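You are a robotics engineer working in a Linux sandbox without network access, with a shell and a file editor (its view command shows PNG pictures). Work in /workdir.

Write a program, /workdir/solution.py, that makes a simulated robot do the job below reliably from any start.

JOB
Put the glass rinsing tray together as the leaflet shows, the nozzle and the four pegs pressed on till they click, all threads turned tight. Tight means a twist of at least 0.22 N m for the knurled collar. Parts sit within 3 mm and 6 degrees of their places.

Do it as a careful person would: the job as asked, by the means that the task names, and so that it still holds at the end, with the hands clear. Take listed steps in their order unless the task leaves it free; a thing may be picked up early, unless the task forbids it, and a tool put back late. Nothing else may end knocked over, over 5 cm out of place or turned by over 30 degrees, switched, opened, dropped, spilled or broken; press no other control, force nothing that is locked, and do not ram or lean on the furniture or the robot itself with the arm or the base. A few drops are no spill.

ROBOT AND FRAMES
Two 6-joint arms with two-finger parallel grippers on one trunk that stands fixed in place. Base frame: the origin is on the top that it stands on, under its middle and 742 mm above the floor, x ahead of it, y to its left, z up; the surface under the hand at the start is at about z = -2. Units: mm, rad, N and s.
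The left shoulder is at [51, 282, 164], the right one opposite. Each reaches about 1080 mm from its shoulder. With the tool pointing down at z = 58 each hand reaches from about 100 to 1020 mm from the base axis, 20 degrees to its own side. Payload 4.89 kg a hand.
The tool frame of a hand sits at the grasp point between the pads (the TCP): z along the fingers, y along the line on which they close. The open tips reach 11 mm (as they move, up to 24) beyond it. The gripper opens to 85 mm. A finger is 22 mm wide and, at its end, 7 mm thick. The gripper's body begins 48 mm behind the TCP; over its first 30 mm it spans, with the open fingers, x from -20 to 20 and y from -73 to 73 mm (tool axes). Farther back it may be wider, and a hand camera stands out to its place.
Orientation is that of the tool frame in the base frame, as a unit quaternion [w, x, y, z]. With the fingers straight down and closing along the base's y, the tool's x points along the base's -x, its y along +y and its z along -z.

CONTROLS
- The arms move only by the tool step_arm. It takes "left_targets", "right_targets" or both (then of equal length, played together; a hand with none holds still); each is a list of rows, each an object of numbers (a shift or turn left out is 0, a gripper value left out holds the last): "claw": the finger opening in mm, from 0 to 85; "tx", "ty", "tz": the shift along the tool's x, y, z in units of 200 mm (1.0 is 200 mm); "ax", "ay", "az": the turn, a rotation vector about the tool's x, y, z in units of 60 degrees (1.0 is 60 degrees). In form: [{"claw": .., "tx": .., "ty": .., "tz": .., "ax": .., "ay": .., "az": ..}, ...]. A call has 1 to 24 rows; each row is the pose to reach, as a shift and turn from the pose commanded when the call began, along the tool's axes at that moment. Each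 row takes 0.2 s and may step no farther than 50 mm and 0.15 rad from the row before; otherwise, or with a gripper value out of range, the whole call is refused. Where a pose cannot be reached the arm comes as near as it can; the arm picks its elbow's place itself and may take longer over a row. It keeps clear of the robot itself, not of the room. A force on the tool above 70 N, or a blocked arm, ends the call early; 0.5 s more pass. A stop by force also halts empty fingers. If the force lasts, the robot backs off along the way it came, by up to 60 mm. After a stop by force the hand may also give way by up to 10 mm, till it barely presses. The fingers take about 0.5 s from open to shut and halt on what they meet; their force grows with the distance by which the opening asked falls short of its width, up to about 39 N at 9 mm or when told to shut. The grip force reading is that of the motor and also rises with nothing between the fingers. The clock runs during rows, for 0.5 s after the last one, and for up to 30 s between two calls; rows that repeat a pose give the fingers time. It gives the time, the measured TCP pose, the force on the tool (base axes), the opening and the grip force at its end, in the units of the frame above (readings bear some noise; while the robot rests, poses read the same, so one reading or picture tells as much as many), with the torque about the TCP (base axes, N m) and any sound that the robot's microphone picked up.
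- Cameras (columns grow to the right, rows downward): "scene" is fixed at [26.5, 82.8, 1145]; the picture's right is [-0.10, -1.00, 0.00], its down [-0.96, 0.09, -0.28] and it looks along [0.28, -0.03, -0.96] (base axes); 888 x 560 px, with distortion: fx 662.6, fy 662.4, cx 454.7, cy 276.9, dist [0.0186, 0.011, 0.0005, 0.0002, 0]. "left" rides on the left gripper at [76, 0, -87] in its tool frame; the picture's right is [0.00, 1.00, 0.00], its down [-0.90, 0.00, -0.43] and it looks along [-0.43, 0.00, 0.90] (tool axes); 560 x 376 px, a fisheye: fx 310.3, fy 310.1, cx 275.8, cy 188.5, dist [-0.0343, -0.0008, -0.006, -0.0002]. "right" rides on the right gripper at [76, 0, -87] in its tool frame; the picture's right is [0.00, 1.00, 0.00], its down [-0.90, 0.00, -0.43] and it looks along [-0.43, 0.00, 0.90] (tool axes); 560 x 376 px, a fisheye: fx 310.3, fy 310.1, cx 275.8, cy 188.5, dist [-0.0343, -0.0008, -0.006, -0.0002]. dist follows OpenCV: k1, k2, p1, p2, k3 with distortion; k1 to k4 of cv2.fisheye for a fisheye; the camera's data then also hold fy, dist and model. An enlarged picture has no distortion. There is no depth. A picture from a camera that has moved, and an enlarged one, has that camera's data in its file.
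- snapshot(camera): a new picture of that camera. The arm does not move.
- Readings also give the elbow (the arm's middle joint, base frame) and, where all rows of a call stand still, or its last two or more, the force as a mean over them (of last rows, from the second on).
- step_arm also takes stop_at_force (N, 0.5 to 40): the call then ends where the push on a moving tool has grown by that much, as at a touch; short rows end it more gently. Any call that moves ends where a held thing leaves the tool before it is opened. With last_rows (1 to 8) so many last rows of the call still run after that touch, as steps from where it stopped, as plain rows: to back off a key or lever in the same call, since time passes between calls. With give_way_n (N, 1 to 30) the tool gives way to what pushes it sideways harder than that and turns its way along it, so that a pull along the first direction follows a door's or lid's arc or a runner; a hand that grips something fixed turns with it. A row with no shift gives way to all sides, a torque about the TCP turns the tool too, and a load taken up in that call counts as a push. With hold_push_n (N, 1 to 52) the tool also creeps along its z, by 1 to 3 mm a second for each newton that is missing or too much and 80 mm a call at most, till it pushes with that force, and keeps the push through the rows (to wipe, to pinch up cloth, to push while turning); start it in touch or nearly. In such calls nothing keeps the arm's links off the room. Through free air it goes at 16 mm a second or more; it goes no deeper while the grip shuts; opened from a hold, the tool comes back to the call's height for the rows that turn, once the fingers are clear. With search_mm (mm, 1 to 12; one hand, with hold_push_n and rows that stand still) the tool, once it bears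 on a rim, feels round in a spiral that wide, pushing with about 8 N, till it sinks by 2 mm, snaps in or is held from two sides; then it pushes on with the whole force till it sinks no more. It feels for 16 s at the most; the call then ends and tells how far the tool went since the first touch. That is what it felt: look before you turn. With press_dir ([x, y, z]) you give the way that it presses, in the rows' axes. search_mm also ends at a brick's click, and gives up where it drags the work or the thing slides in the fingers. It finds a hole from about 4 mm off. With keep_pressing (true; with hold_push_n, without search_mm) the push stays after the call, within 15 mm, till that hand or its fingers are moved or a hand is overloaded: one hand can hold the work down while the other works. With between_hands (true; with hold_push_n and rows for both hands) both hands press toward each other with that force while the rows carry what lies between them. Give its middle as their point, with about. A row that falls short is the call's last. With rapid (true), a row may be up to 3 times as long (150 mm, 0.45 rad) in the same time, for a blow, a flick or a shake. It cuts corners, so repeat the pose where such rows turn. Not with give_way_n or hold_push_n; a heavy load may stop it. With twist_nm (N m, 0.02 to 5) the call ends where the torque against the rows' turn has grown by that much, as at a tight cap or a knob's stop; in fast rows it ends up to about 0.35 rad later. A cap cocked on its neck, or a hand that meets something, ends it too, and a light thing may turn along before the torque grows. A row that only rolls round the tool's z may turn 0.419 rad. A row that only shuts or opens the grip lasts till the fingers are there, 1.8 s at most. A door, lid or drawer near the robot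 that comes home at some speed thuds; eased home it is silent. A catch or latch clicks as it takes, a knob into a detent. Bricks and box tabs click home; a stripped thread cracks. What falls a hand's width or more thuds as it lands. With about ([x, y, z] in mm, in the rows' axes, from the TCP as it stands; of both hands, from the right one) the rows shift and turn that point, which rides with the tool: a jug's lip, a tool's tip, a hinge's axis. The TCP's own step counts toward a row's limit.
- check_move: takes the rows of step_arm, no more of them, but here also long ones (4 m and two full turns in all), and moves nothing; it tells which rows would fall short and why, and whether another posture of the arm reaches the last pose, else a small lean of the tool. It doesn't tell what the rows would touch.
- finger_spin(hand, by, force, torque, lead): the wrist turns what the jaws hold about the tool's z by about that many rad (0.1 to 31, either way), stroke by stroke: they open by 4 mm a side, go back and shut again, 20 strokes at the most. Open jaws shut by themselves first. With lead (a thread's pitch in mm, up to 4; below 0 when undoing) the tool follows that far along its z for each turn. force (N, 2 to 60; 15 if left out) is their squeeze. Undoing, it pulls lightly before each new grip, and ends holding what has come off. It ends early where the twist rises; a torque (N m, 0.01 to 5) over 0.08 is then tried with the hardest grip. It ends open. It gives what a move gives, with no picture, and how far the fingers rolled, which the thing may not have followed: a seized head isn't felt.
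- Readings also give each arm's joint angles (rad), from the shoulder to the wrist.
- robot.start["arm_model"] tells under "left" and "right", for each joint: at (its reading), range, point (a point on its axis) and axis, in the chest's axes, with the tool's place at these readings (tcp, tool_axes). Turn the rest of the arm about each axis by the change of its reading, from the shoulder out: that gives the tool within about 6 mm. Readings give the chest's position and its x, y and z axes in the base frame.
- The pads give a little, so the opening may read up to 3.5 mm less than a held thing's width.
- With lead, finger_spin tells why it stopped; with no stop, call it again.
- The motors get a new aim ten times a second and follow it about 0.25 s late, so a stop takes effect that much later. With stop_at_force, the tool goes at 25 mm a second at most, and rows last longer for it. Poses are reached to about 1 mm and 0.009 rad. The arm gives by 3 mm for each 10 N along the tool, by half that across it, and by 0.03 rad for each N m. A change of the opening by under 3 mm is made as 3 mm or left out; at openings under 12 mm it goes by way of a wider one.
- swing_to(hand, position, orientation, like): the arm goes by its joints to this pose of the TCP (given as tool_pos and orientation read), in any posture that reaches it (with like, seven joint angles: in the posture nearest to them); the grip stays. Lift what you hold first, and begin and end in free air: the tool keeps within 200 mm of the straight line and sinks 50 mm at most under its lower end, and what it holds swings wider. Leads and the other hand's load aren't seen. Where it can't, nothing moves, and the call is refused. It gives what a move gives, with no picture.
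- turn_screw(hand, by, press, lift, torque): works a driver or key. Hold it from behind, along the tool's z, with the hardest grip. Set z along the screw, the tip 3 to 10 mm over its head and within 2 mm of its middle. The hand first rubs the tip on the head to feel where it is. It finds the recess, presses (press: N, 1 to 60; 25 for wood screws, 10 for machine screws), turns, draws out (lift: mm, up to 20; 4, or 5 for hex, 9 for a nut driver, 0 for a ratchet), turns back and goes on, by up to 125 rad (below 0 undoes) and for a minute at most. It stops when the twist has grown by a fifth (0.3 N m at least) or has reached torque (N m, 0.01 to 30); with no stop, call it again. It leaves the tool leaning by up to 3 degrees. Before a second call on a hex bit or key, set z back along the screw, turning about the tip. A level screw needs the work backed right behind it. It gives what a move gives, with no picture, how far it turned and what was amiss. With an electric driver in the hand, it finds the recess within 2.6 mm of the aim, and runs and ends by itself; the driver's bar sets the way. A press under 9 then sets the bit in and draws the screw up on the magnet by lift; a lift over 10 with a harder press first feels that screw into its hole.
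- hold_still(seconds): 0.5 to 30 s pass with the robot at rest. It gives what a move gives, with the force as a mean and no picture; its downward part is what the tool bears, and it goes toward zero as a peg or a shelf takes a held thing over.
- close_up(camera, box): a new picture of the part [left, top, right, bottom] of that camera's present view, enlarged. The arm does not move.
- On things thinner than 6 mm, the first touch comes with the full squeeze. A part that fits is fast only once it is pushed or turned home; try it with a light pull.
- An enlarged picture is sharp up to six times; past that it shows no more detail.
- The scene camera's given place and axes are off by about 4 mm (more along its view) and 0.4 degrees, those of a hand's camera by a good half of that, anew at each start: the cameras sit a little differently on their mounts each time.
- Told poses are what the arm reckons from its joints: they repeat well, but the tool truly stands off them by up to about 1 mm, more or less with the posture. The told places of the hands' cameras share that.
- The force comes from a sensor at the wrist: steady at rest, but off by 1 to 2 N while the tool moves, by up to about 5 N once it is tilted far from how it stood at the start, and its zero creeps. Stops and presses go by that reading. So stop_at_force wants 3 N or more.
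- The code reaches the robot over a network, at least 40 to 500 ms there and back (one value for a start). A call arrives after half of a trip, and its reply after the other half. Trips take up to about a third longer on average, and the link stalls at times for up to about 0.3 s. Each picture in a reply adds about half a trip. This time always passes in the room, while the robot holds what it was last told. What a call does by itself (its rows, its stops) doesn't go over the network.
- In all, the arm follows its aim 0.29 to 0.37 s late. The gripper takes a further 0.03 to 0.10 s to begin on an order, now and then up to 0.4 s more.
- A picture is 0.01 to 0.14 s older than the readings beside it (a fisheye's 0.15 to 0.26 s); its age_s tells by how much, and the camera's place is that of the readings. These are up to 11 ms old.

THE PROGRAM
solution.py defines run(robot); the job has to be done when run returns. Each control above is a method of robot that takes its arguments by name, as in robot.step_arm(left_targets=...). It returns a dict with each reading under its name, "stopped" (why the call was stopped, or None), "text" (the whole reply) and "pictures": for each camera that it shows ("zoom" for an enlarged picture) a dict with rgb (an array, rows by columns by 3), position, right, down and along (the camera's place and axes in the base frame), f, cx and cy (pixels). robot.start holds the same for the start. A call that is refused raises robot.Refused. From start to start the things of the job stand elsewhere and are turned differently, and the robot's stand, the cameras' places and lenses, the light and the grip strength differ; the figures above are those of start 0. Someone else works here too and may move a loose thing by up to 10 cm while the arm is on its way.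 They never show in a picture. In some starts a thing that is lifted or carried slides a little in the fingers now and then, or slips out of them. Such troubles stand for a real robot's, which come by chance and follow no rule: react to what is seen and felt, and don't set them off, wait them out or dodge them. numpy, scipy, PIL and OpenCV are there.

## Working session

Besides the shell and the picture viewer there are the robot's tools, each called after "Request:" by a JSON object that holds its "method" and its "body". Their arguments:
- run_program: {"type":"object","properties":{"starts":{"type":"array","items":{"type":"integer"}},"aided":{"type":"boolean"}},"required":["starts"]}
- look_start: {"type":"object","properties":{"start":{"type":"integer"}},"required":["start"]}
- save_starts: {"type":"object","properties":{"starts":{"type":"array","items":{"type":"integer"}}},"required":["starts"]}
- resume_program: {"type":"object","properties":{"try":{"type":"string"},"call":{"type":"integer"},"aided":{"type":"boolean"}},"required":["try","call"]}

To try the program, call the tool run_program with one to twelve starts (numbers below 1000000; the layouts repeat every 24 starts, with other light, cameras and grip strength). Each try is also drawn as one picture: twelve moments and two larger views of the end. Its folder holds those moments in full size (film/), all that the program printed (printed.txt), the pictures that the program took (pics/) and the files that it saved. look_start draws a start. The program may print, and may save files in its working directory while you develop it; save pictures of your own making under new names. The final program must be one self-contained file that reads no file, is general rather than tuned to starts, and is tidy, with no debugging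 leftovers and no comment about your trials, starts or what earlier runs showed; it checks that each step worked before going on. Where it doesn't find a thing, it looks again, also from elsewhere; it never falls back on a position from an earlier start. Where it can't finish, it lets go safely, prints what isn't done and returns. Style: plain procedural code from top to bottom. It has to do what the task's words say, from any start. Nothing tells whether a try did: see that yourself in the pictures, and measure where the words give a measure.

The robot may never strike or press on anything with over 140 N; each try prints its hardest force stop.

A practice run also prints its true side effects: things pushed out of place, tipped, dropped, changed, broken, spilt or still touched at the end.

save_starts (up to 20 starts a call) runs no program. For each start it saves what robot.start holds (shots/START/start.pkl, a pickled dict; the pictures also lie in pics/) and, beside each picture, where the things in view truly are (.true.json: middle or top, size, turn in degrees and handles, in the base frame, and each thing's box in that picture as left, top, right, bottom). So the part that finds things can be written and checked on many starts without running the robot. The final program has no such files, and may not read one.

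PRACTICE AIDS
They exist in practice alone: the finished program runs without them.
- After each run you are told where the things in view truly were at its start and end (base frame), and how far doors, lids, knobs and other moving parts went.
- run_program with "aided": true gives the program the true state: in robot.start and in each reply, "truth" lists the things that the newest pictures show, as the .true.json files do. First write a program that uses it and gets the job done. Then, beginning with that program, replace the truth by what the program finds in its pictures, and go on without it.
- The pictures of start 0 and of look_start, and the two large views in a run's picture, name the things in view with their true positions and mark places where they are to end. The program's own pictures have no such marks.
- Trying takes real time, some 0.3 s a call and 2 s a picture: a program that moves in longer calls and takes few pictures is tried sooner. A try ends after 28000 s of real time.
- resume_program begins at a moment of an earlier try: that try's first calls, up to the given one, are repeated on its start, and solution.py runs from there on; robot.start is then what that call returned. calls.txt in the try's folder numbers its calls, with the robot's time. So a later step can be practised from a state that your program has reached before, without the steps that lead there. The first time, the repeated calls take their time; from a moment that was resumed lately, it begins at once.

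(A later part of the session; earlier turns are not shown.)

```bash
cd /workdir && cat src/40_move.py src/45_find.py src/48_survey.py
```

```text
# ---------------------------------------------------------------- moving
# job holds all that is known: the robot, its last readings, the things, the room, and what a hand carries.
# A step that doesn't work raises RuntimeError; the caller lets go, looks again and tries anew.

CAMERA_POST = [(upright(0, 0, 0), np.array([block(0, 0, -20, 70, radius=66), block(-25, 0, 60, 130, 115, 32)])),
               ((100 * Z, turn(Y * -0.23)), np.array([block(0, 0, 0, 1200, radius=28)]))]


def call(job, control, **arguments):
    reply = getattr(job['robot'], control)(**arguments)
    job['now'] = {**job['now'], **reply}
    job['clicks'] += any(sound in str(reply.get('heard')) for sound in ('snap', 'click'))
    log_call(job, control, arguments, reply)  #D
    return reply


def joints_of(job, hand):
    return np.delete(job['now'][hand + '_joint angles'], 2)


def tool_pose(job, hand):
    quaternion = np.roll(job['now'][hand + '_orientation'], -1)
    return np.array(job['now'][hand + '_tool_pos'], float), Rotation.from_quat(quaternion).as_matrix()


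def opening_of(job, hand):
    return float(np.clip(job['now'][hand + '_gripper_width'], 0, WIDE_OPEN))


def level(z):
    return upright(0, 0, z), np.array([block(0, 0, -500, 0, 3000, 3000)])


def obstacles_of(job, without=(), floor=0.0):
    """The room, the table (raised by floor) and all things but the named ones and the one that is carried."""
    skipped = [id(thing) for thing in without]
    return [level(job['table'] + floor), *CAMERA_POST, *job['room']] + [
        (thing['pose'], SHAPES[thing['kind']]['blocks']) for thing in job['things']
        if thing['pose'] is not None and not thing['hand'] and id(thing) not in skipped]


def carried_by(job, hand):
    return next((thing for thing in job['things'] if thing['hand'] == hand), None)


def rows_to(job, hand, poses):
    back = invert(tool_pose(job, hand))
    steps = [compose(back, pose) for pose in poses]
    return [dict(zip(('tx', 'ty', 'tz', 'ax', 'ay', 'az'), np.r_[shift / 200, turn_of(axes) * 3 / np.pi].tolist()))
            for shift, axes in steps]


def follow(job, hand, poses, **options):
    """Takes the tool through the poses; tells whether it went through all without a stop."""
    for first in range(0, len(poses), 20):
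        rows = rows_to(job, hand, poses[first:first + 20])
        if call(job, 'step_arm', **{hand + '_targets': rows}, **options)['stopped']:
            return False
    return True


def move(job, hand, goal, step=30.0, **options):
    """Goes straight to the pose, by step mm a row."""
    position, axes = tool_pose(job, hand)
    shift, spin = goal[0] - position, turn_of(goal[1] @ axes.T)
    count = int(max(length(shift) / step, length(spin) / 0.12)) + 1
    poses = [(position + shift * t, turn(spin * t) @ axes) for t in np.arange(1, count + 1) / count]
    return follow(job, hand, poses, **options)


def set_opening(job, hand, opening):
    call(job, 'step_arm', **{hand + '_targets': [{'claw': float(opening)}] * 3})
    return opening_of(job, hand)


def travel(job, hand, goal):
    """Takes the arm to these joints, round all that is known to be in the way."""
    if np.isnan(goal[0]):
        raise RuntimeError('the pose is out of reach')
    in_tool, load = hand_balls(opening_of(job, hand)), carried_by(job, hand)
    if load:
        in_tool = np.vstack([in_tool, load_balls(load['kind'], load['hold'])])
    path = plan_path(hand, joints_of(job, hand), goal, in_tool, obstacles_of(job, floor=40), joints_of(job, OTHER[hand]))
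    if path is None:
        raise RuntimeError('there is no clear way for the arm')
    fine = list(zip(*forward(hand, joint_path(hand, path[[0, -1]] if len(path) < 3 else path, 8.0))[:2]))
    poses = [tool_pose(job, hand)]
    for pose, following in zip(fine, fine[1:]):
        if length(following[0] - poses[-1][0]) > 44 or length(turn_of(following[1] @ poses[-1][1].T)) > 0.13:
            poses.append(pose)
    if not follow(job, hand, poses[1:] + fine[-1:]) or length(tool_pose(job, hand)[0] - fine[-1][0]) > 15:
        raise RuntimeError('the arm stopped on its way: %s' % job['now']['stopped'])


def travel_to(job, hand, pose):
    travel(job, hand, inverse(hand, [pose])[0])


def park(job, hand, joints=PARKS[0]):
    if length((joints_of(job, hand) - joints)[:5]) > 0.05:
        travel(job, hand, joints)


def make_room(job, hand, rest=PARKS[0]):
    """Parks the other arm, and first this one if it is in the way."""
    if clearance(OTHER[hand], rest[None], hand_balls(WIDE_OPEN), [], joints_of(job, hand)) < 15:
        park(job, hand)
    park(job, OTHER[hand], rest)


# ---------------------------------------------------------------- taking pictures

def camera_in_tool(job, hand):
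    """The hand camera's pose in the tool's frame, as calibrated."""
    error = job['camera_error'][hand]
    return np.mean(job['told_mounts'][hand], 0) + error[:3], turn(error[3:]) @ CAMERA_AXES


def corrected(told, error):
    """A hand camera's pose from the told one and from how it sits on its mount (shift and turn, in the tool's axes)."""
    tool = told[1] @ CAMERA_AXES.T
    return told[0] + tool @ error[:3], tool @ turn(error[3:]) @ CAMERA_AXES


def look(job, hand, middle, radius):
    """An enlarged picture, by that hand's camera, of what lies within the radius of the point."""
    call(job, 'hold_still', seconds=0.5)
    tool = tool_pose(job, hand)
    lens = job['lenses'][hand]
    q = to_local(compose(tool, (CAMERA_PLACE, CAMERA_AXES)), middle)
    flat = (q[:2] + radius * np.array([[-1, 0], [1, 0], [0, -1], [0, 1]])) / max(q[2], 20.0)
    matrix = np.array([[lens['f'], 0, lens['cx']], [0, lens['fy'], lens['cy']], [0, 0, 1]])
    pixels = cv2.fisheye.distortPoints(flat[None], matrix, np.array(lens['dist'], float))[0]
    size = np.array(lens['rgb'].shape[1::-1])
    low = np.clip(pixels.min(0), 0, size - 50)
    picture = call(job, 'close_up', camera=hand, box=np.r_[low, np.clip(pixels.max(0), low + 50, size)].tolist())
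    picture = picture['pictures']['zoom']
    axes = np.stack([picture['right'], picture['down'], picture['along']], 1)
    told = np.array(picture['position'], float), turn(turn_of(axes))
    job['told_mounts'][hand].append(to_local(tool, told[0]))
    view = dict(rgb=np.ascontiguousarray(picture['rgb']), f=picture['f'], centre=np.array([picture['cx'], picture['cy']]),
                hand=hand, told=told, pose=corrected(told, job['camera_error'][hand]),
                screens=[(tool, finger_blocks(opening_of(job, hand)))])
    log_view(job, view)  #D
    return view


def viewpoints(job, hand, target, distance, slants):
    """Clear postures from which the camera sees the target, as (joints, yaw, slant); a slant of 0 looks straight down."""
    aim = CAMERA_AXES @ unit(np.array([0, -0.14, 1]))
    ways = [(yaw, slant) for yaw in np.radians(np.arange(0, 360, 20)) for slant in slants]
    axes = [hand_axes(yaw, np.arcsin(-aim[0]) - slant) for yaw, slant in ways]
    joints = inverse(hand, [(target - a @ (distance * aim + CAMERA_PLACE), a) for a in axes])
    in_tool, other = hand_balls(WIDE_OPEN), joints_of(job, OTHER[hand])
    clear = np.flatnonzero(clearance(hand, joints, in_tool, obstacles_of(job, floor=40), other) > 15)
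    found = []
    for i in clear:
        sight = np.c_[target - np.outer(np.linspace(10, distance, 12), axes[i] @ aim), np.full(12, 15.0)][None]
        arms = np.concatenate([forward(hand, joints[i])[2], forward(OTHER[hand], other)[2]], 1)
        if gap_between(sight, arms) > 0 and gap_to_obstacles(sight, CAMERA_POST) > 0:
            found.append((joints[i], *ways[i]))
    return found


def look_from_above(job, hand, target, radius, variety=0.0):
    """Moves the camera over the target and looks; with variety, from a side picked by chance. None if it can't."""
    options = viewpoints(job, hand, target, 150 + 1.5 * radius, (-0.25, 0.0, 0.25, 0.5, 0.75))
    if not options:
        return None
    now = joints_of(job, hand)
    travel(job, hand, min(options, key=lambda o: 4 * abs(o[2] - 0.2) + length(o[0] - now) + variety * RANDOM.random())[0])
    return look(job, hand, target, radius)



# ---------------------------------------------------------------- finding the room and the things in pictures

LEAFLET = np.array([block(0, 158, -170, 6, 214, 162)])
COLOURS = {'peg': 'blue', 'seal': 'red', 'stem': 'brass', 'nozzle': 'brass'}
PAINTED = {'pan': ring(12, 35, DRAIN_X), 'holder': ring(22, 19), 'stem': line((0, 0, 22), (0, 0, 68), 12),
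           'strainer': ring(8, 8), 'seal': ring(8, 10), 'collar': ring(25, 13), 'star': ring(9, 44.5),
           'nozzle': ring(10, 5), 'grid': ring(28, 41), 'peg': line((0, 0, 5), (0, 0, 66), 12)}


def tints(rgb):
    """For each pixel, its red and its blue against its green."""
    logs = np.log(cv2.GaussianBlur(rgb.astype(np.float32), (0, 0), 1.2) + 4)
    return logs[..., ::2] - logs[..., 1:2]


def table_tint(views):
    every = np.concatenate([tints(view['rgb'])[::8, ::8].reshape(-1, 2) for view in views])
    greenness = -every @ [1.0, 0.6] - np.abs(every[:, 0] - every[:, 1] - 0.12)
    return np.median(every[greenness > np.quantile(greenness, 0.6)], 0)


def painted(job, view, colour):
    """Which pixels have the colour, judged against the table's green."""
    if 'tints' not in view:
        view['tints'] = np.moveaxis(tints(view['rgb']) - job['table_tint'][view['hand']], 2, 0)
    red, blue = view['tints']
    green = (red + 0.3 * np.abs(blue) < 0.11) & (np.abs(blue) < 0.2)
    return dict(green=green, plain=~green & (red > 0) & (red < 0.5) & (np.abs(blue) < 0.45), blue=blue > 0.47,
                red=(red > 0.65) & (blue > -0.45), brass=(blue < -0.3) & (red > 0.17) & (red < 0.8))[colour].astype(np.uint8)


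def wall_at(x, y, yaw):
    return upright(x, y, 0, yaw), np.array([block(500, 0, -100, 2000, 500, 3000)])


def measure_room(job, views):
    """Finds the table's outline, the wall along its far edge, and the leaflet that leans back in front of the wall."""
    cell = 4.0
    points = np.stack(np.meshgrid(np.arange(-100, 1000, cell), np.arange(-900, 900, cell), [job['table']]), -1)[:, :, 0]
    green = np.zeros(points.shape[:2], np.uint8)
    for view in views:
        green |= cv2.morphologyEx(sample(painted(job, view, 'green'), project(view, points)), cv2.MORPH_OPEN, np.ones((4, 4)))
    labels = cv2.connectedComponents(cv2.erode(green, np.ones((5, 5))))[1]
    patches = [i for i in np.unique(labels[length(points - [300, 0, 0]) < 350]) if i and np.sum(labels == i) > 100]
    if not patches:
        raise RuntimeError('the table was not seen')
    top = points[np.isin(labels, patches), :2]
    edges = []
    for yaw in np.radians(np.arange(-18, 19)):
        depths = top @ [np.cos(yaw), np.sin(yaw)]
        for depth in depths.max() - np.arange(0, 90, 3):
            edges.append((np.sum(np.sign(depth - depths[np.abs(depths - depth) < 12])), (depth + 6) / np.cos(yaw), 0, yaw))
    wall = wall_at(*max(edges)[1:])

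    patch = np.stack(np.meshgrid(*[np.arange(-65, 66) * cell] * 2, [0.0]), -1)[:, :, 0]
    allowed = (to_local(wall[0], points)[..., 0] < -140) & (points[..., 0] > 300)
    matches = []
    for yaw in np.radians(np.arange(-30, 31)):
        local = patch @ turn(Z * yaw)
        outside = np.maximum(-local[..., 0], np.abs(local[..., 1]) - 210)
        border = np.sign(outside) * (np.abs(outside) < 24) * (local[..., 0] < 80)
        merit = cv2.filter2D(green - np.float32(0.5), -1, border) * allowed
        matches.append((merit.max(), *points.reshape(-1, 3)[merit.argmax()], yaw - np.pi / 2))
    leaflet = compose(upright(*max(matches)[1:]), (np.zeros(3), turn(X * np.radians(57))))
    job['table_corners'], job['room'] = cv2.convexHull(top.astype(np.float32)), [wall, (leaflet, LEAFLET)]
    job['green'] = green  #D
    log('room', wall[0], leaflet)  #D


def ring_spots(view, z, radii, least, most=4):
    """Middles of the level circles with these radii that the picture shows at the height z, the clearest first."""
    corners = on_level(view, np.array([[0, 0], [0, 1], [1, 0], [1, 1], [.5, .5]]) * view['rgb'].shape[1::-1], z)
    low, high = np.maximum(corners.min(0), corners[4] - 260), np.minimum(corners.max(0), corners[4] + 260)
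    points = np.stack(np.meshgrid(np.arange(low[0], high[0]), np.arange(low[1], high[1]), [z]), -1)[:, :, 0]
    pixels = project(view, points)
    field = edge_field(sample(cv2.GaussianBlur(view['rgb'], (0, 0), 0.8), pixels)) * in_picture(view, pixels)[..., None]
    offsets = np.moveaxis(np.mgrid[:2 * int(max(radii)) + 5, :2 * int(max(radii)) + 5][::-1], 0, 2) - int(max(radii)) - 2
    bands = [np.exp(-(length(offsets) - radius) ** 2) for radius in radii]
    weight = sum(band / band.sum() for band in bands) / len(bands)
    merit = sum(cv2.filter2D(field[..., i], -1, weight * doubled(unit(offsets))[..., i], borderType=cv2.BORDER_CONSTANT)
                for i in (0, 1))
    peaks = (merit > least) & (merit == cv2.dilate(merit, np.ones((9, 9))))
    return points[peaks][np.argsort(-merit[peaks])[:most]]


def colour_spots(job, view, colour, z, area):
    """Middle and long direction of each patch of the colour whose size could be about that area at the height z."""
    labels = cv2.connectedComponents(cv2.morphologyEx(painted(job, view, colour), cv2.MORPH_CLOSE, np.ones((7, 7))))[1]
    spots = []
    for i in np.flatnonzero(np.bincount(labels.ravel())[1:] > 60) + 1:
        pixels = np.argwhere(labels == i)[:, ::-1]
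        points = on_level(view, pixels, z)
        if 0.25 < len(points) * (length(points.mean(0) - view['pose'][0]) / view['f']) ** 2 / area < 2.6:
            spots.append((points.mean(0), heading(np.linalg.eigh(np.cov(points[:, :2].T))[1][:, 1])))
    return spots


def resting(kind, middle, yaw, tilt):
    """The pose of a thing with its middle there and its axis tilted by so many degrees toward yaw."""
    axes = turn(Z * yaw) @ turn(Y * np.radians(tilt))
    return middle - axes[:, 2] * SHAPES[kind]['height'] / 2, axes


def guesses(job, view, kind, z):
    """Rough poses of what may be a thing of this kind that rests at the height z."""
    if kind == 'pan':
        return [shifted(upright(*boss[:2], z, heading(boss - drain)), -BOSS_X * unit((boss - drain) * [1, 1, 0]))
                for boss, drain in product(ring_spots(view, z + 34, (8, 14.5), 0.35), ring_spots(view, z + 18, (17,), 0.35))
                if abs(length((boss - drain)[:2]) - BOSS_X + DRAIN_X) < 6]
    if kind == 'grid':
        return [upright(*(a + b)[:2] / 2, z, heading(a - b) + np.pi / 2)
                for a, b in combinations(ring_spots(view, z + 28, (5.2,), 0.5, 12), 2) if abs(length(a - b) - 2 * POST_Y) < 4]
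    if kind == 'holder':
        return [upright(*spot[:2], z, yaw) for spot, _ in colour_spots(job, view, 'brass', z + 44, 260)
                for yaw in np.arange(4) * np.pi / 8]
    if kind == 'peg':
        return [resting(kind, spot, yaw + flip, 94.3) for spot, yaw in colour_spots(job, view, 'blue', z + 10.1, 1400)
                for flip in (0, np.pi)]
    if kind in ('seal', 'nozzle'):
        return [upright(*spot[:2], z) for spot, _ in colour_spots(job, view, COLOURS[kind], z + SHAPES[kind]['height'] / 2, 420)]
    top, radii = {'collar': (25, (6.7, 19.8)), 'strainer': (8, (15,)), 'star': (9, (41.7, 47.3))}[kind]
    return [upright(*spot[:2], z) for spot in ring_spots(view, z + top, radii, 0.25)]


def spoke_yaw(view, pose):
    """The star's pose, turned so that a spoke lies along its x."""
    circles = np.stack([ring(8, radius, count=180)[:, :3] for radius in (22, 28, 34)])
    shade = np.log(sample(view['rgb'], project(view, to_base(pose, circles)))[..., 1] + 8.0).mean(0)
    return pose[0], pose[1] @ turn(Z * np.angle(-np.fft.fft(shade)[6].conj()) / 6)


def colour_share(job, view, kind, pose):
    pixels = project(view, to_base(pose, PAINTED[kind][:, :3]))
    return sample(painted(job, view, COLOURS.get(kind, 'plain')), pixels[None]).mean()


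def likeness(job, view, kind, pose, spread, screens=(), riders=()):
    """Fits the thing to the picture; gives its pose and how well its edges and its colour agree, from 0 to 1."""
    pose, share = fit(view, kind, pose, spread, screens, riders)
    colour = np.clip(1.5 * colour_share(job, view, kind, pose), 0 if kind in COLOURS or not screens else 1, 1)
    return spoke_yaw(view, pose) if kind == 'star' else pose, share * colour


def in_sight(job, eye, point):
    sight = np.c_[np.linspace(point, eye, 30), np.zeros(30)]
    return gap_to_obstacles(sight[None], job['room'] + CAMERA_POST)[0] > -5


def sightings(job, view, kind, z):
    """The things of this kind that the picture shows on the table, as (pose, likeness)."""
    found = []
    for pose in guesses(job, view, kind, z):
        middle = middle_of(kind, pose)
        if cv2.pointPolygonTest(job['table_corners'], middle[:2].tolist(), True) > -15 and in_sight(job, view['pose'][0], middle):
            shift, spin = {'pan': (1.5, 0.02), 'grid': (1, 0.02), 'holder': (5, 0.12), 'peg': (4, 0.06)}.get(kind, (2.5, 0))
            found.append(likeness(job, view, kind, pose, (shift, shift, job['table_spread'], 0, 0, spin)))
    return found


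# ---------------------------------------------------------------- keeping track of the things
# A thing has a kind and a pose (None while it is missing). A carried one has a hand and a hold, its pose in the
# tool's frame; one that is built in has a seat, its pose in the pan's frame.

KINDS = ['pan', 'holder', 'stem', 'strainer', 'seal', 'collar', 'star', 'nozzle'] + ['grid'] * 2 + ['peg'] * 4
TILES = [(530, 540), (330, 560), (150, 590), (230, 400), (330, 330), (540, 330), (520, 110), (330, 130), (240, 0),
         (130, 130), (90, 230)]
LIKE_ENOUGH = 0.5


def first(job, kind):
    return next(thing for thing in job['things'] if thing['kind'] == kind)


def set_pose(job, thing, pose):
    """Notes where a thing is, and with it what stands in it."""
    thing['pose'] = pose
    for part in job['things']:
        if part['seat'] is not None and part['base'] == thing['kind']:
            part['pose'] = None if pose is None else compose(pose, part['seat'])


def missing(job):
    return [thing for thing in job['things'] if thing['pose'] is None and thing['seat'] is None]


def rides_on(part, thing):
    return part['fast'] and part['base'] == thing['kind']


def screens_of(job, thing):
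    """All else that may hide this thing from a camera."""
    return [(compose(tool_pose(job, other['hand']), other['hold']) if other['hand'] else other['pose'],
             SHAPES[other['kind']]['blocks']) for other in job['things']
            if other is not thing and other['pose'] is not None and not rides_on(other, thing)]


def recognise(job, views):
    """Gives each missing thing the best sighting of its kind that doesn't lie where another thing is."""
    kinds = sorted({thing['kind'] for thing in missing(job)})
    found = [(kind, *sighting) for kind in kinds for view in views for sighting in sightings(job, view, kind, job['table'])]
    for kind, pose, merit in sorted(found, key=lambda sighting: -sighting[2]):
        thing = next((thing for thing in missing(job) if thing['kind'] == kind), None)
        spot = np.r_[middle_of(kind, pose)[:2], job['table'] + 8, 0]
        if thing and merit > LIKE_ENOUGH and gap_to_obstacles(spot[None, None], screens_of(job, thing)) > 4:
            set_pose(job, thing, pose)
            log_error(job, 'found', kind, pose, merit)  #D


def survey(job, variety):
    """Pictures the whole table with both hand cameras."""
    views = []
    for hand, side in SIDE.items():
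        park(job, OTHER[hand])
        views += [look_from_above(job, hand, np.array([x, side * y, job['table']]), 180, variety) for x, y in TILES]
    return [view for view in views if view]


def near_hand(point):
    return 'left' if point[1] > 0 else 'right'


def search(job, point):
    """Looks for what is missing: round the point from several sides, then all over the table."""
    for hand, variety in ((near_hand(point), 0), (near_hand(point), 6), (OTHER[near_hand(point)], 0)):
        park(job, OTHER[hand])
        view = look_from_above(job, hand, np.r_[point[:2], job['table']], 190, variety)
        recognise(job, [view] if view else [])
        if not missing(job):
            return
    recognise(job, survey(job, 3))
    if missing(job):
        raise RuntimeError('the %s was not found' % missing(job)[0]['kind'])


def confirm(job, view, thing, spread):
    """Corrects a resting thing's pose by the picture; tells whether it is there."""
    kind = thing['kind']
    riders = [(part['kind'], part['seat']) for part in job['things'] if rides_on(part, thing)]
    pose, merit = likeness(job, view, kind, thing['pose'], spread, screens_of(job, thing), riders)
    log_error(job, 'confirm', kind, pose, merit, 'moved', pose[0] - thing['pose'][0])  #D
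    if merit > LIKE_ENOUGH:
        set_pose(job, thing, pose)
    return merit > LIKE_ENOUGH
```

```bash
cd /workdir && cat src/50_calibrate.py src/60_plan.py src/80_setup.py src/90_run.py
```

```text
# ---------------------------------------------------------------- calibrating the hand cameras on the pan

def mount_from_views(views, pan_pose):
    """How the camera sits on its mount, and the pan's pose, that bring all views of the pan to agree."""
    unknowns = np.r_[np.zeros(6), pan_pose[0], heading(pan_pose[1][:, 0])]
    for spread in ((5, 5, 4, 0, 0, 0.025), (1, 1, 1, 0.003, 0.003, 0.005)):
        matches = []
        for view in views:
            view['pose'] = corrected(view['told'], unknowns[:6])
            pose, share = fit(view, 'pan', upright(*unknowns[6:]), spread)
            if share > 0.45:
                points, normals = outlines(view, [('pan', upright(0, 0, 0))], pose, ())
                matches.append((view, points, normals, project(view, to_base(pose, points))))
        if len(matches) < 4:
            raise RuntimeError('the pan was not seen well enough to calibrate the camera')
        unknowns = least_squares(mount_misfit, unknowns, args=(matches,), loss='soft_l1', x_scale='jac').x
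    return unknowns[:6], upright(*unknowns[6:])


def mount_misfit(unknowns, matches):
    misfit = [unknowns[:6] / [1, 1, 1, 0.002, 0.002, 0.002]]
    for view, points, normals, pixels in matches:
        moved = dict(view, pose=corrected(view['told'], unknowns[:6]))
        misfit.append(((project(moved, to_base(upright(*unknowns[6:]), points)) - pixels) * normals).sum(1))
    return np.concatenate(misfit)


def calibrate(job, hand):
    """Pictures the pan from seven sides; that gives the camera's true place on the hand and the table's height."""
    pan = first(job, 'pan')
    middle = middle_of('pan', pan['pose'])
    park(job, OTHER[hand])
    options = [option[0] for option in viewpoints(job, hand, middle, 290, (-0.3, 0.1, 0.55))]
    if not options:
        raise RuntimeError('the hand camera cannot be brought over the pan')
    axes, chosen = forward(hand, options)[1].reshape(-1, 9), [RANDOM.integers(len(options))]
    while len(chosen) < 7:
        chosen.append(length(axes[:, None] - axes[chosen]).min(1).argmax())
    views = []
    for joints in sorted((options[i] for i in chosen), key=lambda joints: joints[5]):
        travel(job, hand, joints)
        views.append(look(job, hand, middle, 135))
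    job['camera_error'][hand], pan['pose'] = mount_from_views(views, pan['pose'])
    job['table'], job['table_spread'] = pan['pose'][0][2], 0.0
    log_error(job, 'calibrated ' + hand, 'pan', pan['pose'], job['camera_error'][hand] * [1, 1, 1, 57, 57, 57])  #D


# ---------------------------------------------------------------- planning how a part is taken and brought

# The width between the pads, and the heights on the part between which they lie.
GRIPS = {'stem': (12, 28, 48), 'strainer': (12, 10.5, 21), 'seal': (26, 1.5, 9), 'collar': (42, 8, 25),
         'star': (24, 8.3, 14), 'nozzle': (18, 6, 17), 'grid': (6, 31, 46), 'peg': (24, 2.5, 17)}
YAWS = np.radians(np.arange(0, 360, 15))
PLAY = 18.0
APPROACH = 55.0


def grasp_on(kind, yaw, lean, lying=False):
    """The tool's pose in the part's frame, with the pads as deep on the part as what it rests on allows."""
    width, low, high = GRIPS[kind]
    axes, slant, height = hand_axes(yaw, lean), max(abs(lean), 1e-3), 0.6 * (high - low)
    if lying:
        offset = 22 * max(np.cos(slant), 0) - width / 2 + 2.3
    else:
        offset = min(height / np.sin(2 * slant), 11 / np.cos(slant)) - height * np.tan(slant)
    tip = low * Z + np.copysign(1, lean) * (11 * axes[:, 0] - offset * hand_axes(yaw, 0)[:, 0])
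    return tip - tip_reach(width) * axes[:, 2], axes


def grasp_families(kind, pose):
    """The ways to grip a part as it rests, as (cost, grasps); the grasps of a family differ only by the part's symmetry."""
    down = -pose[1][2]
    if down[2] < -0.9:
        yaws = np.radians([90, 270]) if kind == 'grid' else YAWS
        return [(abs(lean) / 10 + (lean < 0), [grasp_on(kind, yaw, np.radians(lean)) for yaw in yaws])
                for lean in (0, 15, -15, 30, -30, 45)]
    leans = ((0, -42), (0.5, -34), (1, -50), (1.5, 56), (2, 66), (2.5, -66), (4, 94), (4, -94), (4.5, 80), (4.5, -80),
             (5, 110), (5, -110), (6, 125), (6, -125), (7, -140))
    return [(cost, [grasp_on(kind, heading(down) + np.pi * (lean > 0), np.radians(lean), True)]) for cost, lean in leans]


def backed_off(pose, distance):
    return shifted(pose, -distance * pose[1][:, 2])


def effort(hand, poses, opening, obstacles, other_joints, rise):
    """For each pose of the tool, how hard it is to reach and to leave again upward; infinite where it can't be done."""
    in_tool = hand_balls(opening)
    joints = inverse(hand, poses)
    room = np.where(clearance(hand, joints, in_tool, obstacles, other_joints) > 0, 100.0, -1.0)
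    ways = [[shifted(pose, Z * up) for pose in poses] for up in (14, 35, rise, rise + 40)]
    for way in ways + [[backed_off(pose, APPROACH) for pose in poses]]:
        free = room > 0
        room[free] = np.minimum(room[free], clearance(hand, inverse(hand, way)[free], in_tool, obstacles, other_joints))
    return np.where(room > 3, 20 / np.clip(room, 3, 14) + 0.15 * np.abs(joints[:, 5])
                    + 0.3 * np.abs(joints[:, 4] - np.pi / 2) + 0.5 * np.abs(joints[:, 2] - 2.0), np.inf)


def plan_transfer(job, thing, places, rise, variety):
    """The easiest way to bring a part to one of the places; its cost is infinite if there is none."""
    obstacles, opening = obstacles_of(job, [thing]), GRIPS[thing['kind']][0] + PLAY
    options = [(0.7 * rank + cost + variety * RANDOM.random(), hand, other, grasps)
               for (rank, other), hand in product(enumerate(PARKS), SIDE)
               for cost, grasps in grasp_families(thing['kind'], thing['pose'])]
    plan = dict(cost=np.inf)
    for cost, hand, other, grasps in sorted(options, key=lambda option: option[0]):
        if cost + 2.8 > plan['cost']:
            break
        taking = effort(hand, [compose(thing['pose'], grasp) for grasp in grasps], opening, obstacles, other, 50)
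        grasp, cost = grasps[taking.argmin()], cost + taking.min()
        if cost < plan['cost']:
            total = cost + effort(hand, [compose(place, grasp) for place in places], opening - 6, obstacles, other, rise)
            if total.min() < plan['cost']:
                plan = dict(cost=total.min(), hand=hand, other=other, grasp=grasp, place=places[total.argmin()], thing=thing)
    log('plan', thing['kind'], *list(plan.values())[:4])  #D
    return plan


def handy_places(job, thing):
    """Free places on the table near the part where, resting as it does now, it is easy to take."""
    kind, pose = thing['kind'], thing['pose']
    middle, obstacles = middle_of(kind, pose), obstacles_of(job, [thing])
    spots = np.array([(x, y, middle[2], SHAPES[kind]['size']) for x, y in product(range(150, 600, 40), range(-560, 561, 40))
                      if cv2.pointPolygonTest(job['table_corners'], (x, y), True) > 90])
    spots = spots[gap_to_obstacles(spots[:, None], obstacles[1:]) > 20, :3]
    places = [nudged(pose, middle, np.r_[spot - middle, 0, 0, yaw])
              for spot in spots[np.argsort(length(spots - middle))] for yaw in YAWS[::2]]
    poses = [compose(place, grasp_families(kind, pose)[0][1][0]) for place in places]
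    costs = np.min([effort(hand, poses, GRIPS[kind][0] + PLAY + 16, obstacles, PARKS[0], 50) for hand in SIDE], 0)
    return [places[i] for i in np.argsort(costs + np.linspace(0, 1.5, len(costs)))[:40] if np.isfinite(costs[i])]


def new_job(robot):
    things = [dict(kind=kind, pose=None, hand=None, hold=None, base=None, seat=None, fast=False) for kind in KINDS]
    unknown_room = [level(90), wall_at(620, 0, 0.14), wall_at(620, 0, -0.14),
                    (upright(890, 0, 0), np.array([block(0, 0, 0, 275, 500, 460)]))]
    job = dict(robot=robot, now=robot.start, things=things, table=-5.0, table_spread=3.0, room=unknown_room,
               lenses=robot.start['pictures'], clicks=0, known=False, lost_at=np.array([350.0, 0, 0]),
               camera_error={hand: np.zeros(6) for hand in SIDE}, told_mounts={hand: [] for hand in SIDE})
    first(job, 'stem').update(base='holder', seat=upright(0, 0, 6))
    return job


def get_to_know(job, variety):
    """Finds the room and all things, and calibrates both hand cameras."""
    for hand in SIDE:
        pose = tool_pose(job, hand)
        move(job, hand, shifted(pose, Z * max(340 - pose[0][2], 1)))
    views = survey(job, variety)
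    job['table_tint'] = {hand: table_tint([view for view in views if view['hand'] == hand]) for hand in SIDE}
    measure_room(job, views)
    for thing in job['things']:
        set_pose(job, thing, None)
    recognise(job, views)
    if first(job, 'pan')['pose'] is None:
        raise RuntimeError('the pan was not found')
    for hand in ('right', 'left'):
        calibrate(job, hand)
    for view in views:
        view['pose'] = corrected(view['told'], job['camera_error'][view['hand']])
    for thing in job['things'][1:]:
        set_pose(job, thing, None)
    recognise(job, views)
    job['known'] = True
    log_state(job, 'known')  #D


# ---------------------------------------------------------------- the job

# The parts in the leaflet's order, each with its seat in the pan.
STEPS = ([('stem', BOSS_X, 0, 12), ('strainer', DRAIN_X, 0, 12), ('seal', BOSS_X, 0, 34), ('collar', BOSS_X, 0, 23),
          ('star', BOSS_X, 0, 58.5), ('nozzle', BOSS_X, 0, 72.7)]
         + [('grid', x, 0, 12) for x in GRID_X] + [('peg', x, y, 40) for x, y in POSTS])


def plan_step(job, kind, spot, variety):
    """Picks a part and the way to bring it to the seat; if all lie badly, the way to lay one down in a better place."""
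    pan = first(job, 'pan')
    loose = [thing for thing in job['things'] if thing['kind'] == kind and thing['base'] != 'pan']
    places = [compose(pan['pose'], upright(*spot, yaw)) for yaw in YAWS[::{'grid': 12, 'star': 4}.get(kind, 1)]]
    plans = [plan_transfer(job, thing, places, FITS[kind][0] + 25 - spot[2], variety) for thing in loose]
    plan = min(plans, key=lambda plan: plan['cost'])
    if plan['cost'] > (7 + variety if kind == 'peg' else 30):
        detours = [plan_transfer(job, thing, handy_places(job, thing), 40, variety) for thing in loose]
        detour = min(detours, key=lambda plan: plan['cost'])
        if np.isfinite(detour['cost']):
            return dict(detour, seat=None)
    if np.isinf(plan['cost']):
        raise RuntimeError('no hand can bring the %s' % kind)
    return dict(plan, seat=compose(invert(pan['pose']), plan['place']))


def bring(job, kind, spot, variety):
    """Finds a part of this kind and sets it on the seat; gives the part."""
    for _ in range(6):
        if missing(job):
            search(job, job['lost_at'])
        plan = plan_step(job, kind, spot, variety)
        hand, thing = plan['hand'], plan['thing']
        make_room(job, hand, plan['other'])
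        set_opening(job, hand, WIDE_OPEN)
        if check_from_above(job, hand, first(job, 'pan')) and check_from_above(job, hand, stand_of(job, thing)):
            take(job, plan)
            if plan['seat'] is not None:
                insert(job, thing, plan['seat'])
                return thing
            put_down(job, thing, plan['place'])
    raise RuntimeError('the %s could not be taken' % kind)


def build_in(job, kind, spot, variety):
    seated = [thing for thing in job['things']
              if thing['kind'] == kind and thing['base'] == 'pan' and length(thing['seat'][0] - spot) < 10]
    thing = seated[0] if seated else bring(job, kind, spot, variety)
    if kind == 'collar':
        tighten(job, thing)
    elif kind in ('seal', 'nozzle', 'peg') and not thing['fast']:
        press_home(job, thing)
    hand = min(SIDE, key=lambda hand: length(tool_pose(job, hand)[0] - thing['pose'][0]))
    set_opening(job, hand, WIDE_OPEN)
    pan = first(job, 'pan')
    check_from_above(job, hand, pan)
    view = look(job, hand, middle_of(kind, thing['pose']), SHAPES[kind]['size'] + 30)
    if confirm(job, view, thing, spread_of(thing, 1)) and kind == 'grid':
        thing['seat'] = compose(invert(pan['pose']), thing['pose'])
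    thing['fast'] = True
    log_error(job, 'BUILT', kind, compose(pan['pose'], upright(*spot)))  #D
    log_state(job, 'built ' + kind)  #D


def recover(job):
    """After something went wrong: lifts both hands clear, and puts back what they still hold."""
    for hand in SIDE:
        thing, pose = carried_by(job, hand), tool_pose(job, hand)
        if thing and not is_gripped(job, thing):
            thing.update(hand=None, pose=None, base=None, seat=None)
            job['lost_at'] = pose[0]
        if not carried_by(job, hand) and job['now'][hand + '_finger_force'] > 5:
            set_opening(job, hand, min(opening_of(job, hand) + 14, WIDE_OPEN))
        move(job, hand, shifted(pose, Z * max(job['table'] + 150 - pose[0][2], 10)), step=12)
    for hand in SIDE:
        thing = carried_by(job, hand)
        if thing:
            make_room(job, hand)
            put_down(job, thing, thing['pose'])


def run(robot):
    job = new_job(robot)
    job = load_job(robot) or job  #D
    steps, failures = list(STEPS), 0
    steps = steps[sum(t['base'] == 'pan' and t['fast'] for t in job['things']):_LAST_STEP]  #D
    while steps and failures < 8:
        kind, *spot = steps[0]
        try:
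            if failures:
                recover(job)
            if not job['known']:
                get_to_know(job, 3 * failures)
            build_in(job, kind, spot, failures)
            steps, failures = steps[1:], 0
        except (RuntimeError, robot.Refused) as trouble:
            print('At the %s: %s' % (kind, trouble))
            log('TROUBLE', kind, trouble)  #D
            log_state(job, 'trouble')  #D
            failures += 1
            if failures > _MOST_FAILURES: break  #D
    for hand in SIDE:
        park(job, hand)
    if steps:
        print('Not done: ' + ', '.join(step[0] for step in steps))
```

```bash
cd /workdir && cat src/70_handle.py; cat dev/build.py dev/lg.sh dev/g.sh
```

```text
# ---------------------------------------------------------------- taking a part and setting it down

def spread_of(thing, shift):
    """How unsure a resting thing's pose is, if it may be off by about this shift."""
    turnable = thing['kind'] in ('pan', 'holder', 'grid') or abs(thing['pose'][1][2, 2]) < 0.9
    return shift, shift, 0.5 * (thing['kind'] == 'pan'), 0, 0, turnable * 0.6 * shift / SHAPES[thing['kind']]['size']


def stand_of(job, thing):
    return first(job, 'holder') if thing['base'] == 'holder' else thing


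def check_from_above(job, hand, thing):
    """Makes sure that a thing is still where it was, and looks for it if not; tells whether it was there."""
    middle = middle_of(thing['kind'], thing['pose'])
    view = look_from_above(job, hand, middle, 130)
    if not view or confirm(job, view, thing, spread_of(thing, 3)):
        return True
    set_pose(job, thing, None)
    search(job, middle)
    return False


def held_pose(job, thing):
    return compose(tool_pose(job, thing['hand']), thing['hold'])


def is_gripped(job, thing):
    """The opening tells whether a hard part is in the fingers; the soft seal has to be seen there."""
    hand, kind = thing['hand'], thing['kind']
    if kind == 'seal':
        pose = held_pose(job, thing)
        return colour_share(job, look(job, hand, pose[0], 50), kind, pose) > 0.2
    return -4.5 < opening_of(job, hand) - GRIPS[kind][0] < 3


def check_grip(job, thing):
    if not is_gripped(job, thing):
        raise RuntimeError('the %s is not in the fingers' % thing['kind'])


def take(job, plan):
    """Goes to the part, aims by a last close look, grips it and lifts it."""
    hand, thing = plan['hand'], plan['thing']
    kind, stand = thing['kind'], stand_of(job, thing)
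    width = GRIPS[kind][0]
    set_opening(job, hand, width + PLAY)
    travel_to(job, hand, backed_off(compose(thing['pose'], plan['grasp']), APPROACH))
    view = look(job, hand, middle_of(kind, thing['pose']), SHAPES[kind]['size'] + 30)
    if not confirm(job, view, stand, spread_of(stand, 2)):
        raise RuntimeError('the %s is no longer where it was' % kind)
    goal = compose(thing['pose'], plan['grasp'])
    move(job, hand, backed_off(goal, APPROACH - 10))
    if not move(job, hand, goal, step=5, stop_at_force=8) and length(tool_pose(job, hand)[0] - goal[0]) > 2.5:
        raise RuntimeError('the fingers met something on their way to the %s' % kind)
    set_opening(job, hand, width - 3 if kind == 'seal' else max(width - 12, 0))
    position, axes = compose(invert(tool_pose(job, hand)), thing['pose'])
    thing.update(hand=hand, hold=(position * [1, 0, 1], axes))
    move(job, hand, shifted(tool_pose(job, hand), 50 * Z), step=12)
    check_grip(job, thing)


def measure_hold(job, thing):
    """Looks how the part sits in the fingers, and notes it if it has slid."""
    kind, tool = thing['kind'], tool_pose(job, thing['hand'])
    view = look(job, thing['hand'], middle_of(kind, held_pose(job, thing)), SHAPES[kind]['size'] + 25)
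    pads = upright(*tool[0], heading(tool[1][:, 1]) - np.pi / 2)
    back = invert(pads)
    view.update(pose=compose(back, view['pose']), screens=[(compose(back, pose), blocks) for pose, blocks in view['screens']])
    pose = compose(back, held_pose(job, thing))
    best = fit(view, kind, pose, (0.3, 0.3, 0.1, 0.005, 0.005, 0.003))[1]
    log_error(job, 'held', kind, held_pose(job, thing), best)  #D
    for across, down, spin in ((0.2, 4, 0.02), (3, 5, 0.1)):
        slid, share = fit(view, kind, pose, (across, 0.3, down, 0.005, spin, 0.005))
        if share > max(best + 0.12, 0.45):
            best, thing['hold'] = share, compose(invert(tool), compose(pads, slid))
            log_error(job, 'slid', kind, held_pose(job, thing), share, slid[0] - pose[0], np.degrees(turn_of(slid[1] @ pose[1].T)))  #D


def lower(job, thing, place, rise):
    """Lowers the carried part toward the place, from that far above it, until it bears."""
    hand, goal = thing['hand'], compose(place, invert(thing['hold']))
    move(job, hand, shifted(goal, Z * (rise + 12)))
    follow(job, hand, [shifted(goal, Z * up) for up in np.arange(rise + 10, -8, -2.0)], stop_at_force=5)


def let_go(job, thing, rise):
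    hand = thing['hand']
    thing.update(pose=held_pose(job, thing), hand=None)
    set_opening(job, hand, GRIPS[thing['kind']][0] + PLAY - 6)
    move(job, hand, shifted(tool_pose(job, hand), Z * rise), step=15)


def put_down(job, thing, place):
    travel_to(job, thing['hand'], shifted(compose(place, invert(thing['hold'])), 50 * Z))
    lower(job, thing, place, 18)
    let_go(job, thing, 70)
    thing['pose'] = place


# ---------------------------------------------------------------- building a part in

# The heights in the pan of a part's foot where it meets its hole or pin, and between which it rests before it is fastened.
FITS = {'stem': (34, 9.5, 14.5), 'strainer': (18, 9.5, 14.5), 'seal': (85, 25, 70), 'collar': (85, 20, 32),
        'star': (85, 55.5, 62), 'nozzle': (85, 70, 82.5), 'grid': (55, 9.5, 14.5), 'peg': (55, 37, 51)}
HARDEST_PUSH = 52.0
TIGHT = 0.33


def height_in_pan(job, point):
    return to_local(first(job, 'pan')['pose'], point)[2]


def aim_at_seat(job, hand, seat):
    """Corrects the pan's pose by a close look; tells whether the pan is there."""
    pan = first(job, 'pan')
    return confirm(job, look(job, hand, to_base(pan['pose'], np.r_[seat[0][:2], 45]), 120), pan, spread_of(pan, 1))


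def hover(job, hand, seat, goal, rise):
    """Brings the tool that far over the goal, a pose in the pan's frame, and makes sure of the pan's place."""
    pan = first(job, 'pan')
    travel_to(job, hand, shifted(compose(pan['pose'], goal), Z * rise))
    if not aim_at_seat(job, hand, seat):
        rest = joints_of(job, OTHER[hand])
        make_room(job, OTHER[hand])
        check_from_above(job, OTHER[hand], pan)
        make_room(job, hand, rest)
        travel_to(job, hand, shifted(compose(pan['pose'], goal), Z * rise))
        aim_at_seat(job, hand, seat)


def insert(job, thing, seat):
    """Sets the carried part on its seat, feeling for the way in if need be."""
    hand, kind, pan, clicks = thing['hand'], thing['kind'], first(job, 'pan'), job['clicks']
    entry, lowest, highest = FITS[kind]
    rise = entry - seat[0][2]
    for _ in range(3):
        hover(job, hand, seat, compose(seat, invert(thing['hold'])), rise + 25)
        check_grip(job, thing)
        if kind != 'seal':
            measure_hold(job, thing)
        lower(job, thing, compose(pan['pose'], seat), rise)
        log('lowered', kind, to_local(pan['pose'], held_pose(job, thing)[0]))  #D
        if height_in_pan(job, held_pose(job, thing)[0]) > highest:
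            check_grip(job, thing)
            call(job, 'step_arm', **{hand + '_targets': [{}] * 5}, hold_push_n=10, search_mm=4,
                 press_dir=(-tool_pose(job, hand)[1][2]).tolist())
            log('felt', kind, to_local(pan['pose'], held_pose(job, thing)[0]))  #D
        if lowest < height_in_pan(job, held_pose(job, thing)[0]) < highest:
            break
        move(job, hand, shifted(compose(compose(pan['pose'], seat), invert(thing['hold'])), Z * (rise + 25)), step=8)
    else:
        raise RuntimeError('the %s does not go on its seat' % kind)
    thing.update(base='pan', seat=seat, fast=kind in ('nozzle', 'peg') and job['clicks'] > clicks)
    let_go(job, thing, entry + 60 - height_in_pan(job, held_pose(job, thing)[0]))
    set_pose(job, pan, pan['pose'])


def come_over(job, thing, tip, opening, sweep):
    """Brings an empty hand over a built-in part, fingers down, where it can turn clockwise by as much of the sweep as may be.

    Gives the hand, its pose with the finger tips at that height in the pan, and the sweep that is free.
    """
    pan = first(job, 'pan')
    goals = [(np.r_[thing['seat'][0][:2], tip + tip_reach(opening)], hand_axes(-yaw, 0)) for yaw in YAWS]
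    poses = [compose(pan['pose'], goal) for goal in goals]
    rise, obstacles, options = max(105 - tip, 30), obstacles_of(job, [thing, first(job, 'stem')]), []
    for hand in SIDE:
        free = np.min([clearance(hand, inverse(hand, [shifted(pose, Z * up) for pose in poses]), hand_balls(opening),
                                 obstacles, PARKS[0]) for up in (0, rise / 2, rise)], 0) > 3
        ways = length(inverse(hand, poses) - joints_of(job, hand))
        options += [(min(sweep, YAWS[np.roll(free, -i).argmin() - 1]), -ways[i], hand, i) for i in np.flatnonzero(free)]
    if not options:
        raise RuntimeError('no hand can get over the %s' % thing['kind'])
    sweep, _, hand, i = max(options)
    make_room(job, hand)
    set_opening(job, hand, opening)
    hover(job, hand, thing['seat'], goals[i], rise)
    goal = compose(pan['pose'], goals[i])
    move(job, hand, shifted(goal, Z * (rise - 10)))
    return hand, goal, sweep


def lean_of(job, hand, thing):
    """How far aside the top of a part stands that sits loose on its pin."""
    kind, pose = thing['kind'], shifted(thing['pose'], 6 * Z)
    view = look(job, hand, middle_of(kind, pose), 60)
    leaning, share = fit(view, kind, pose, (2, 2, 0.2, 0.06, 0.06, 0), screens_of(job, thing))
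    log_error(job, 'leaning', kind, leaning, share)  #D
    top = Z * SHAPES[kind]['height']
    return (to_base(leaning, top) - to_base(pose, top)) * [1, 1, 0] * (share > 0.35)


def press_home(job, thing):
    """Presses a part down with the finger tips: the seal on both sides of the stem, the others on their tops.

    The push grows step by step, and each step takes back what the arm has given sideways, so the part goes on straight.
    """
    kind, clicks = thing['kind'], job['clicks']
    hand, goal, _ = come_over(job, thing, thing['seat'][0][2] + SHAPES[kind]['height'], 16.5 if kind == 'seal' else 0, 0)
    above, unloaded = tool_pose(job, hand), job['now'][hand + '_force'][2]
    aside = lean_of(job, hand, thing) if kind == 'peg' else np.zeros(3)
    move(job, hand, shifted(above, aside))
    if move(job, hand, shifted(goal, aside - 6 * Z), step=2.5, stop_at_force=4):
        thing.update(base=None, seat=None, pose=None)
        job['lost_at'] = goal[0]
        raise RuntimeError('the %s is not on its seat' % kind)
    for _ in range(30):
        short, force = tool_pose(job, hand)[0][2] - goal[0][2], job['now'][hand + '_force'][2] - unloaded
        if job['clicks'] > clicks or force > HARDEST_PUSH or kind == 'seal' and short < 0.7 and force > 20:
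            break
        move(job, hand, shifted(goal, Z * (short - (2 if force < 30 else 1.2))))
    log('pressed', kind, force, tool_pose(job, hand)[0] - goal[0], job['clicks'] - clicks, aside)  #D
    move(job, hand, shifted(above, 25 * Z), step=8)
    if job['clicks'] == clicks and short > 0.8:
        raise RuntimeError('the %s does not go home' % kind)


def twist(job, hand, angle, rows, **options):
    """Turns the hand about its fingers, clockwise above 0; tells whether something stopped it."""
    targets = [{'az': part * 3 / np.pi} for part in np.linspace(0, angle, rows + 1)[1:].tolist()]
    return bool(call(job, 'step_arm', **{hand + '_targets': targets}, **options)['stopped'])


def tighten(job, thing):
    """Screws the collar down stroke by stroke, bearing on it so that the pan stays put, until the twist is there."""
    width = GRIPS['collar'][0]
    hand, start, sweep = come_over(job, thing, 36, width + 14, 1.6)
    move(job, hand, start, step=5, stop_at_force=8)
    untwisted = job['now'][hand + '_torque'][2]
    for _ in range(int(45 / sweep)):
        set_opening(job, hand, width - 12)
        if twist(job, hand, sweep, 24, twist_nm=0.12):
            break
        set_opening(job, hand, width + 14)
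        twist(job, hand, -sweep, 5)
        move(job, hand, start)
    log_state(job, 'snug')  #D
    for _ in range(15):
        twist(job, hand, 0.025, 3, hold_push_n=12)
        reached = job['now'][hand + '_torque'][2] - untwisted
        if reached > TIGHT:
            break
    log('tight', reached)  #D
    move(job, hand, shifted(tool_pose(job, hand), 3 * Z))
    set_opening(job, hand, width + 14)
    move(job, hand, shifted(tool_pose(job, hand), 75 * Z), step=15)
    if reached < TIGHT:
        raise RuntimeError('the collar did not get tight')
"""build.py dev|final [main.py] [resume=RUN:CALL] [last=N] [fails=N]"""
import glob,sys,re
mode=sys.argv[1]
opt=dict(a.split('=') for a in sys.argv[2:] if '=' in a)
files=sorted(glob.glob('/workdir/src/[0-8]*.py'))
main=([a for a in sys.argv[2:] if '=' not in a] or ['/workdir/src/90_run.py'])
t=''.join(open(f).read() for f in files+main)
r=opt.get('resume')
t=t.replace('_MOST_FAILURES = None, 12, 2','_MOST_FAILURES = %r, %s, %s'%((r.split(':')[0],int(r.split(':')[1])) if r else None,opt.get('last',12),opt.get('fails',2)))
if mode=='final':
    t=''.join(l for l in t.splitlines(True) if not l.rstrip().endswith('#D'))
compile(t,'s','exec')
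open('/workdir/solution.py','w').write(t)
print(len(t.splitlines()),'lines')
#!/bin/bash
# lg.sh run [from] [to] [all]
awk -v a=${2:-0} -v b=${3:-99999} '{n=substr($1,2)+0; if(n>=a&&n<=b)print}' /workdir/runs/$1/log.txt | { if [ -z "$4" ]; then grep -v '    \. '; else cat; fi; } | grep -v '=====' | sed -E "s/ ax\[-?0.0, -?0.0, 1.0\]//; s/, / /g; s/step_arm //; s/ +/ /g; s/ [0-9]+s\]/]/; s/the force on the tool changed by.*/touch/; s/; the commanded pose is now the measured one//; s/\{'stop_at_force': ([0-9]+)\}/g\1/" | { if [ -z "$T" ]; then sed -E 's/ T \[[^]]*\]//'; else cat; fi; } | cut -c1-${W:-200}
#!/bin/bash
# g.sh runprefix pattern : grep logs
for d in /workdir/runs/$1*/; do grep -E "$2" $d/log.txt | sed -E 's/ ax\[-?0.0, -?0.0, 1.0\]//; s/, / /g; s/step_arm //; s/ +/ /g; s/ [0-9]+s\]/]/' | { if [ -n "$P" ]; then sed -E 's/ \[[^]]*\]( ax\[[^]]*\])? yaw-?[0-9.]+//'; else cat; fi; } | cut -c1-${W:-200} | sed "s/^/$(basename $d | sed 's/.*start//') /"; done
```

```bash
cd /workdir; ls runs dev; tail -60 solution.py
```

```text
dev:
base0.py
build.py
cal1.py
cal2.py
crops.py
det.py
g.sh
geo.py
geo2.py
geo3.py
kin.py
lg.sh
load.py
m_res.py
m_survey.py
m_try.py
mont.py
mosaic.py
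ov.py
plan_test.py
sect.py
show.py
stats.py
sub.py
tint.py

runs:
003_start22
004_start22
005_start11
005_start23
006_start11
007_start20
007_start4
007_start7
008_start24
008_start25
008_start26
008_start27
008_start28
008_start29
008_start30
008_start31
008_start32
008_start33
008_start34
008_start35
009_start36
009_start37
009_start38
009_start39
009_start40
009_start41
009_start42
009_start43
009_start44
009_start45
009_start46
009_start47
010_start5
011_start5
012_start5
013_start5
014_start5
015_start5
016_start2
016_start5
016_start9
017_start12
017_start16
017_start5
017_start9
018_start1
018_start12
018_start19
018_start5
018_start6
018_start9
019_start6
    job = dict(robot=robot, now=robot.start, things=things, table=-5.0, table_spread=3.0, room=unknown_room,
               lenses=robot.start['pictures'], clicks=0, known=False, lost_at=np.array([350.0, 0, 0]),
               camera_error={hand: np.zeros(6) for hand in SIDE}, told_mounts={hand: [] for hand in SIDE})
    first(job, 'stem').update(base='holder', seat=upright(0, 0, 6))
    return job


def get_to_know(job, variety):
    """Finds the room and all things, and calibrates both hand cameras."""
    for hand in SIDE:
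        pose = tool_pose(job, hand)
        move(job, hand, shifted(pose, Z * max(340 - pose[0][2], 1)))
    views = survey(job, variety)
    job['table_tint'] = {hand: table_tint([view for view in views if view['hand'] == hand]) for hand in SIDE}
    measure_room(job, views)
    for thing in job['things']:
        set_pose(job, thing, None)
    recognise(job, views)
    if first(job, 'pan')['pose'] is None:
        raise RuntimeError('the pan was not found')
    for hand in ('right', 'left'):
        calibrate(job, hand)
    for view in views:
        view['pose'] = corrected(view['told'], job['camera_error'][view['hand']])
    for thing in job['things'][1:]:
        set_pose(job, thing, None)
    recognise(job, views)
    job['known'] = True
    log_state(job, 'known')  #D

def run(robot):
    job=new_job(robot)
    log(robot.start['arm_model']['right'])
    for hand in SIDE:
        pose = tool_pose(job, hand)
        move(job, hand, shifted(pose, Z * max(340 - pose[0][2], 1)))
    out=[]
    hand='right'
    for rest in (0,1,3):
        park(job,'right');park(job,'left',PARKS[rest])
        q0=joints_of(job,hand);oj=joints_of(job,'left')
        for what in (('post','own','other') if rest==0 else ('other',)):
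            c={'post':np.array([0,0,0.]),'own':np.array([60,-420,0.]),'other':np.array([60,420,0.])}[what]
            for op in (42,):
                set_opening(job,hand,op);n=0
                for _ in range(4000):
                    if n>=(110 if what!='other' else 30): break
                    a=RANDOM.uniform(-1.4,1.4);d=np.array([np.cos(a),np.sin(a),0])
                    A=hand_axes(RANDOM.uniform(0,6.3),RANDOM.choice([0,0,.3,-.3,.6,-.6,.8,-.8,1.0]));z=RANDOM.choice([20,20,50,90])
                    P=[(c+d*r+Z*z,A) for r in np.arange(520,40,-8.0)]
                    J=inverse(hand,P);cl=clearance(hand,J,hand_balls(op),CAMERA_POST,oj)
                    if cl[0]<25: continue
                    i=max(int(np.argmax(cl<25))-4,0)
                    path=plan_path(hand,q0,J[i],hand_balls(op),CAMERA_POST,oj)
                    if path is None: continue
                    W=list(zip(*forward(hand,path[np.linspace(0,len(path)-1,8).astype(int)[1:]])[:2]))+P[i+1:i+18]
                    try: r=robot.check_move(right_targets=rows_to(job,hand,W))
                    except robot.Refused as e: log('ref',e);continue
                    out.append((what,rest,op,oj,W,r['text']));n+=1
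    _pk.dump(out,open('probe.pkl','wb'))
```

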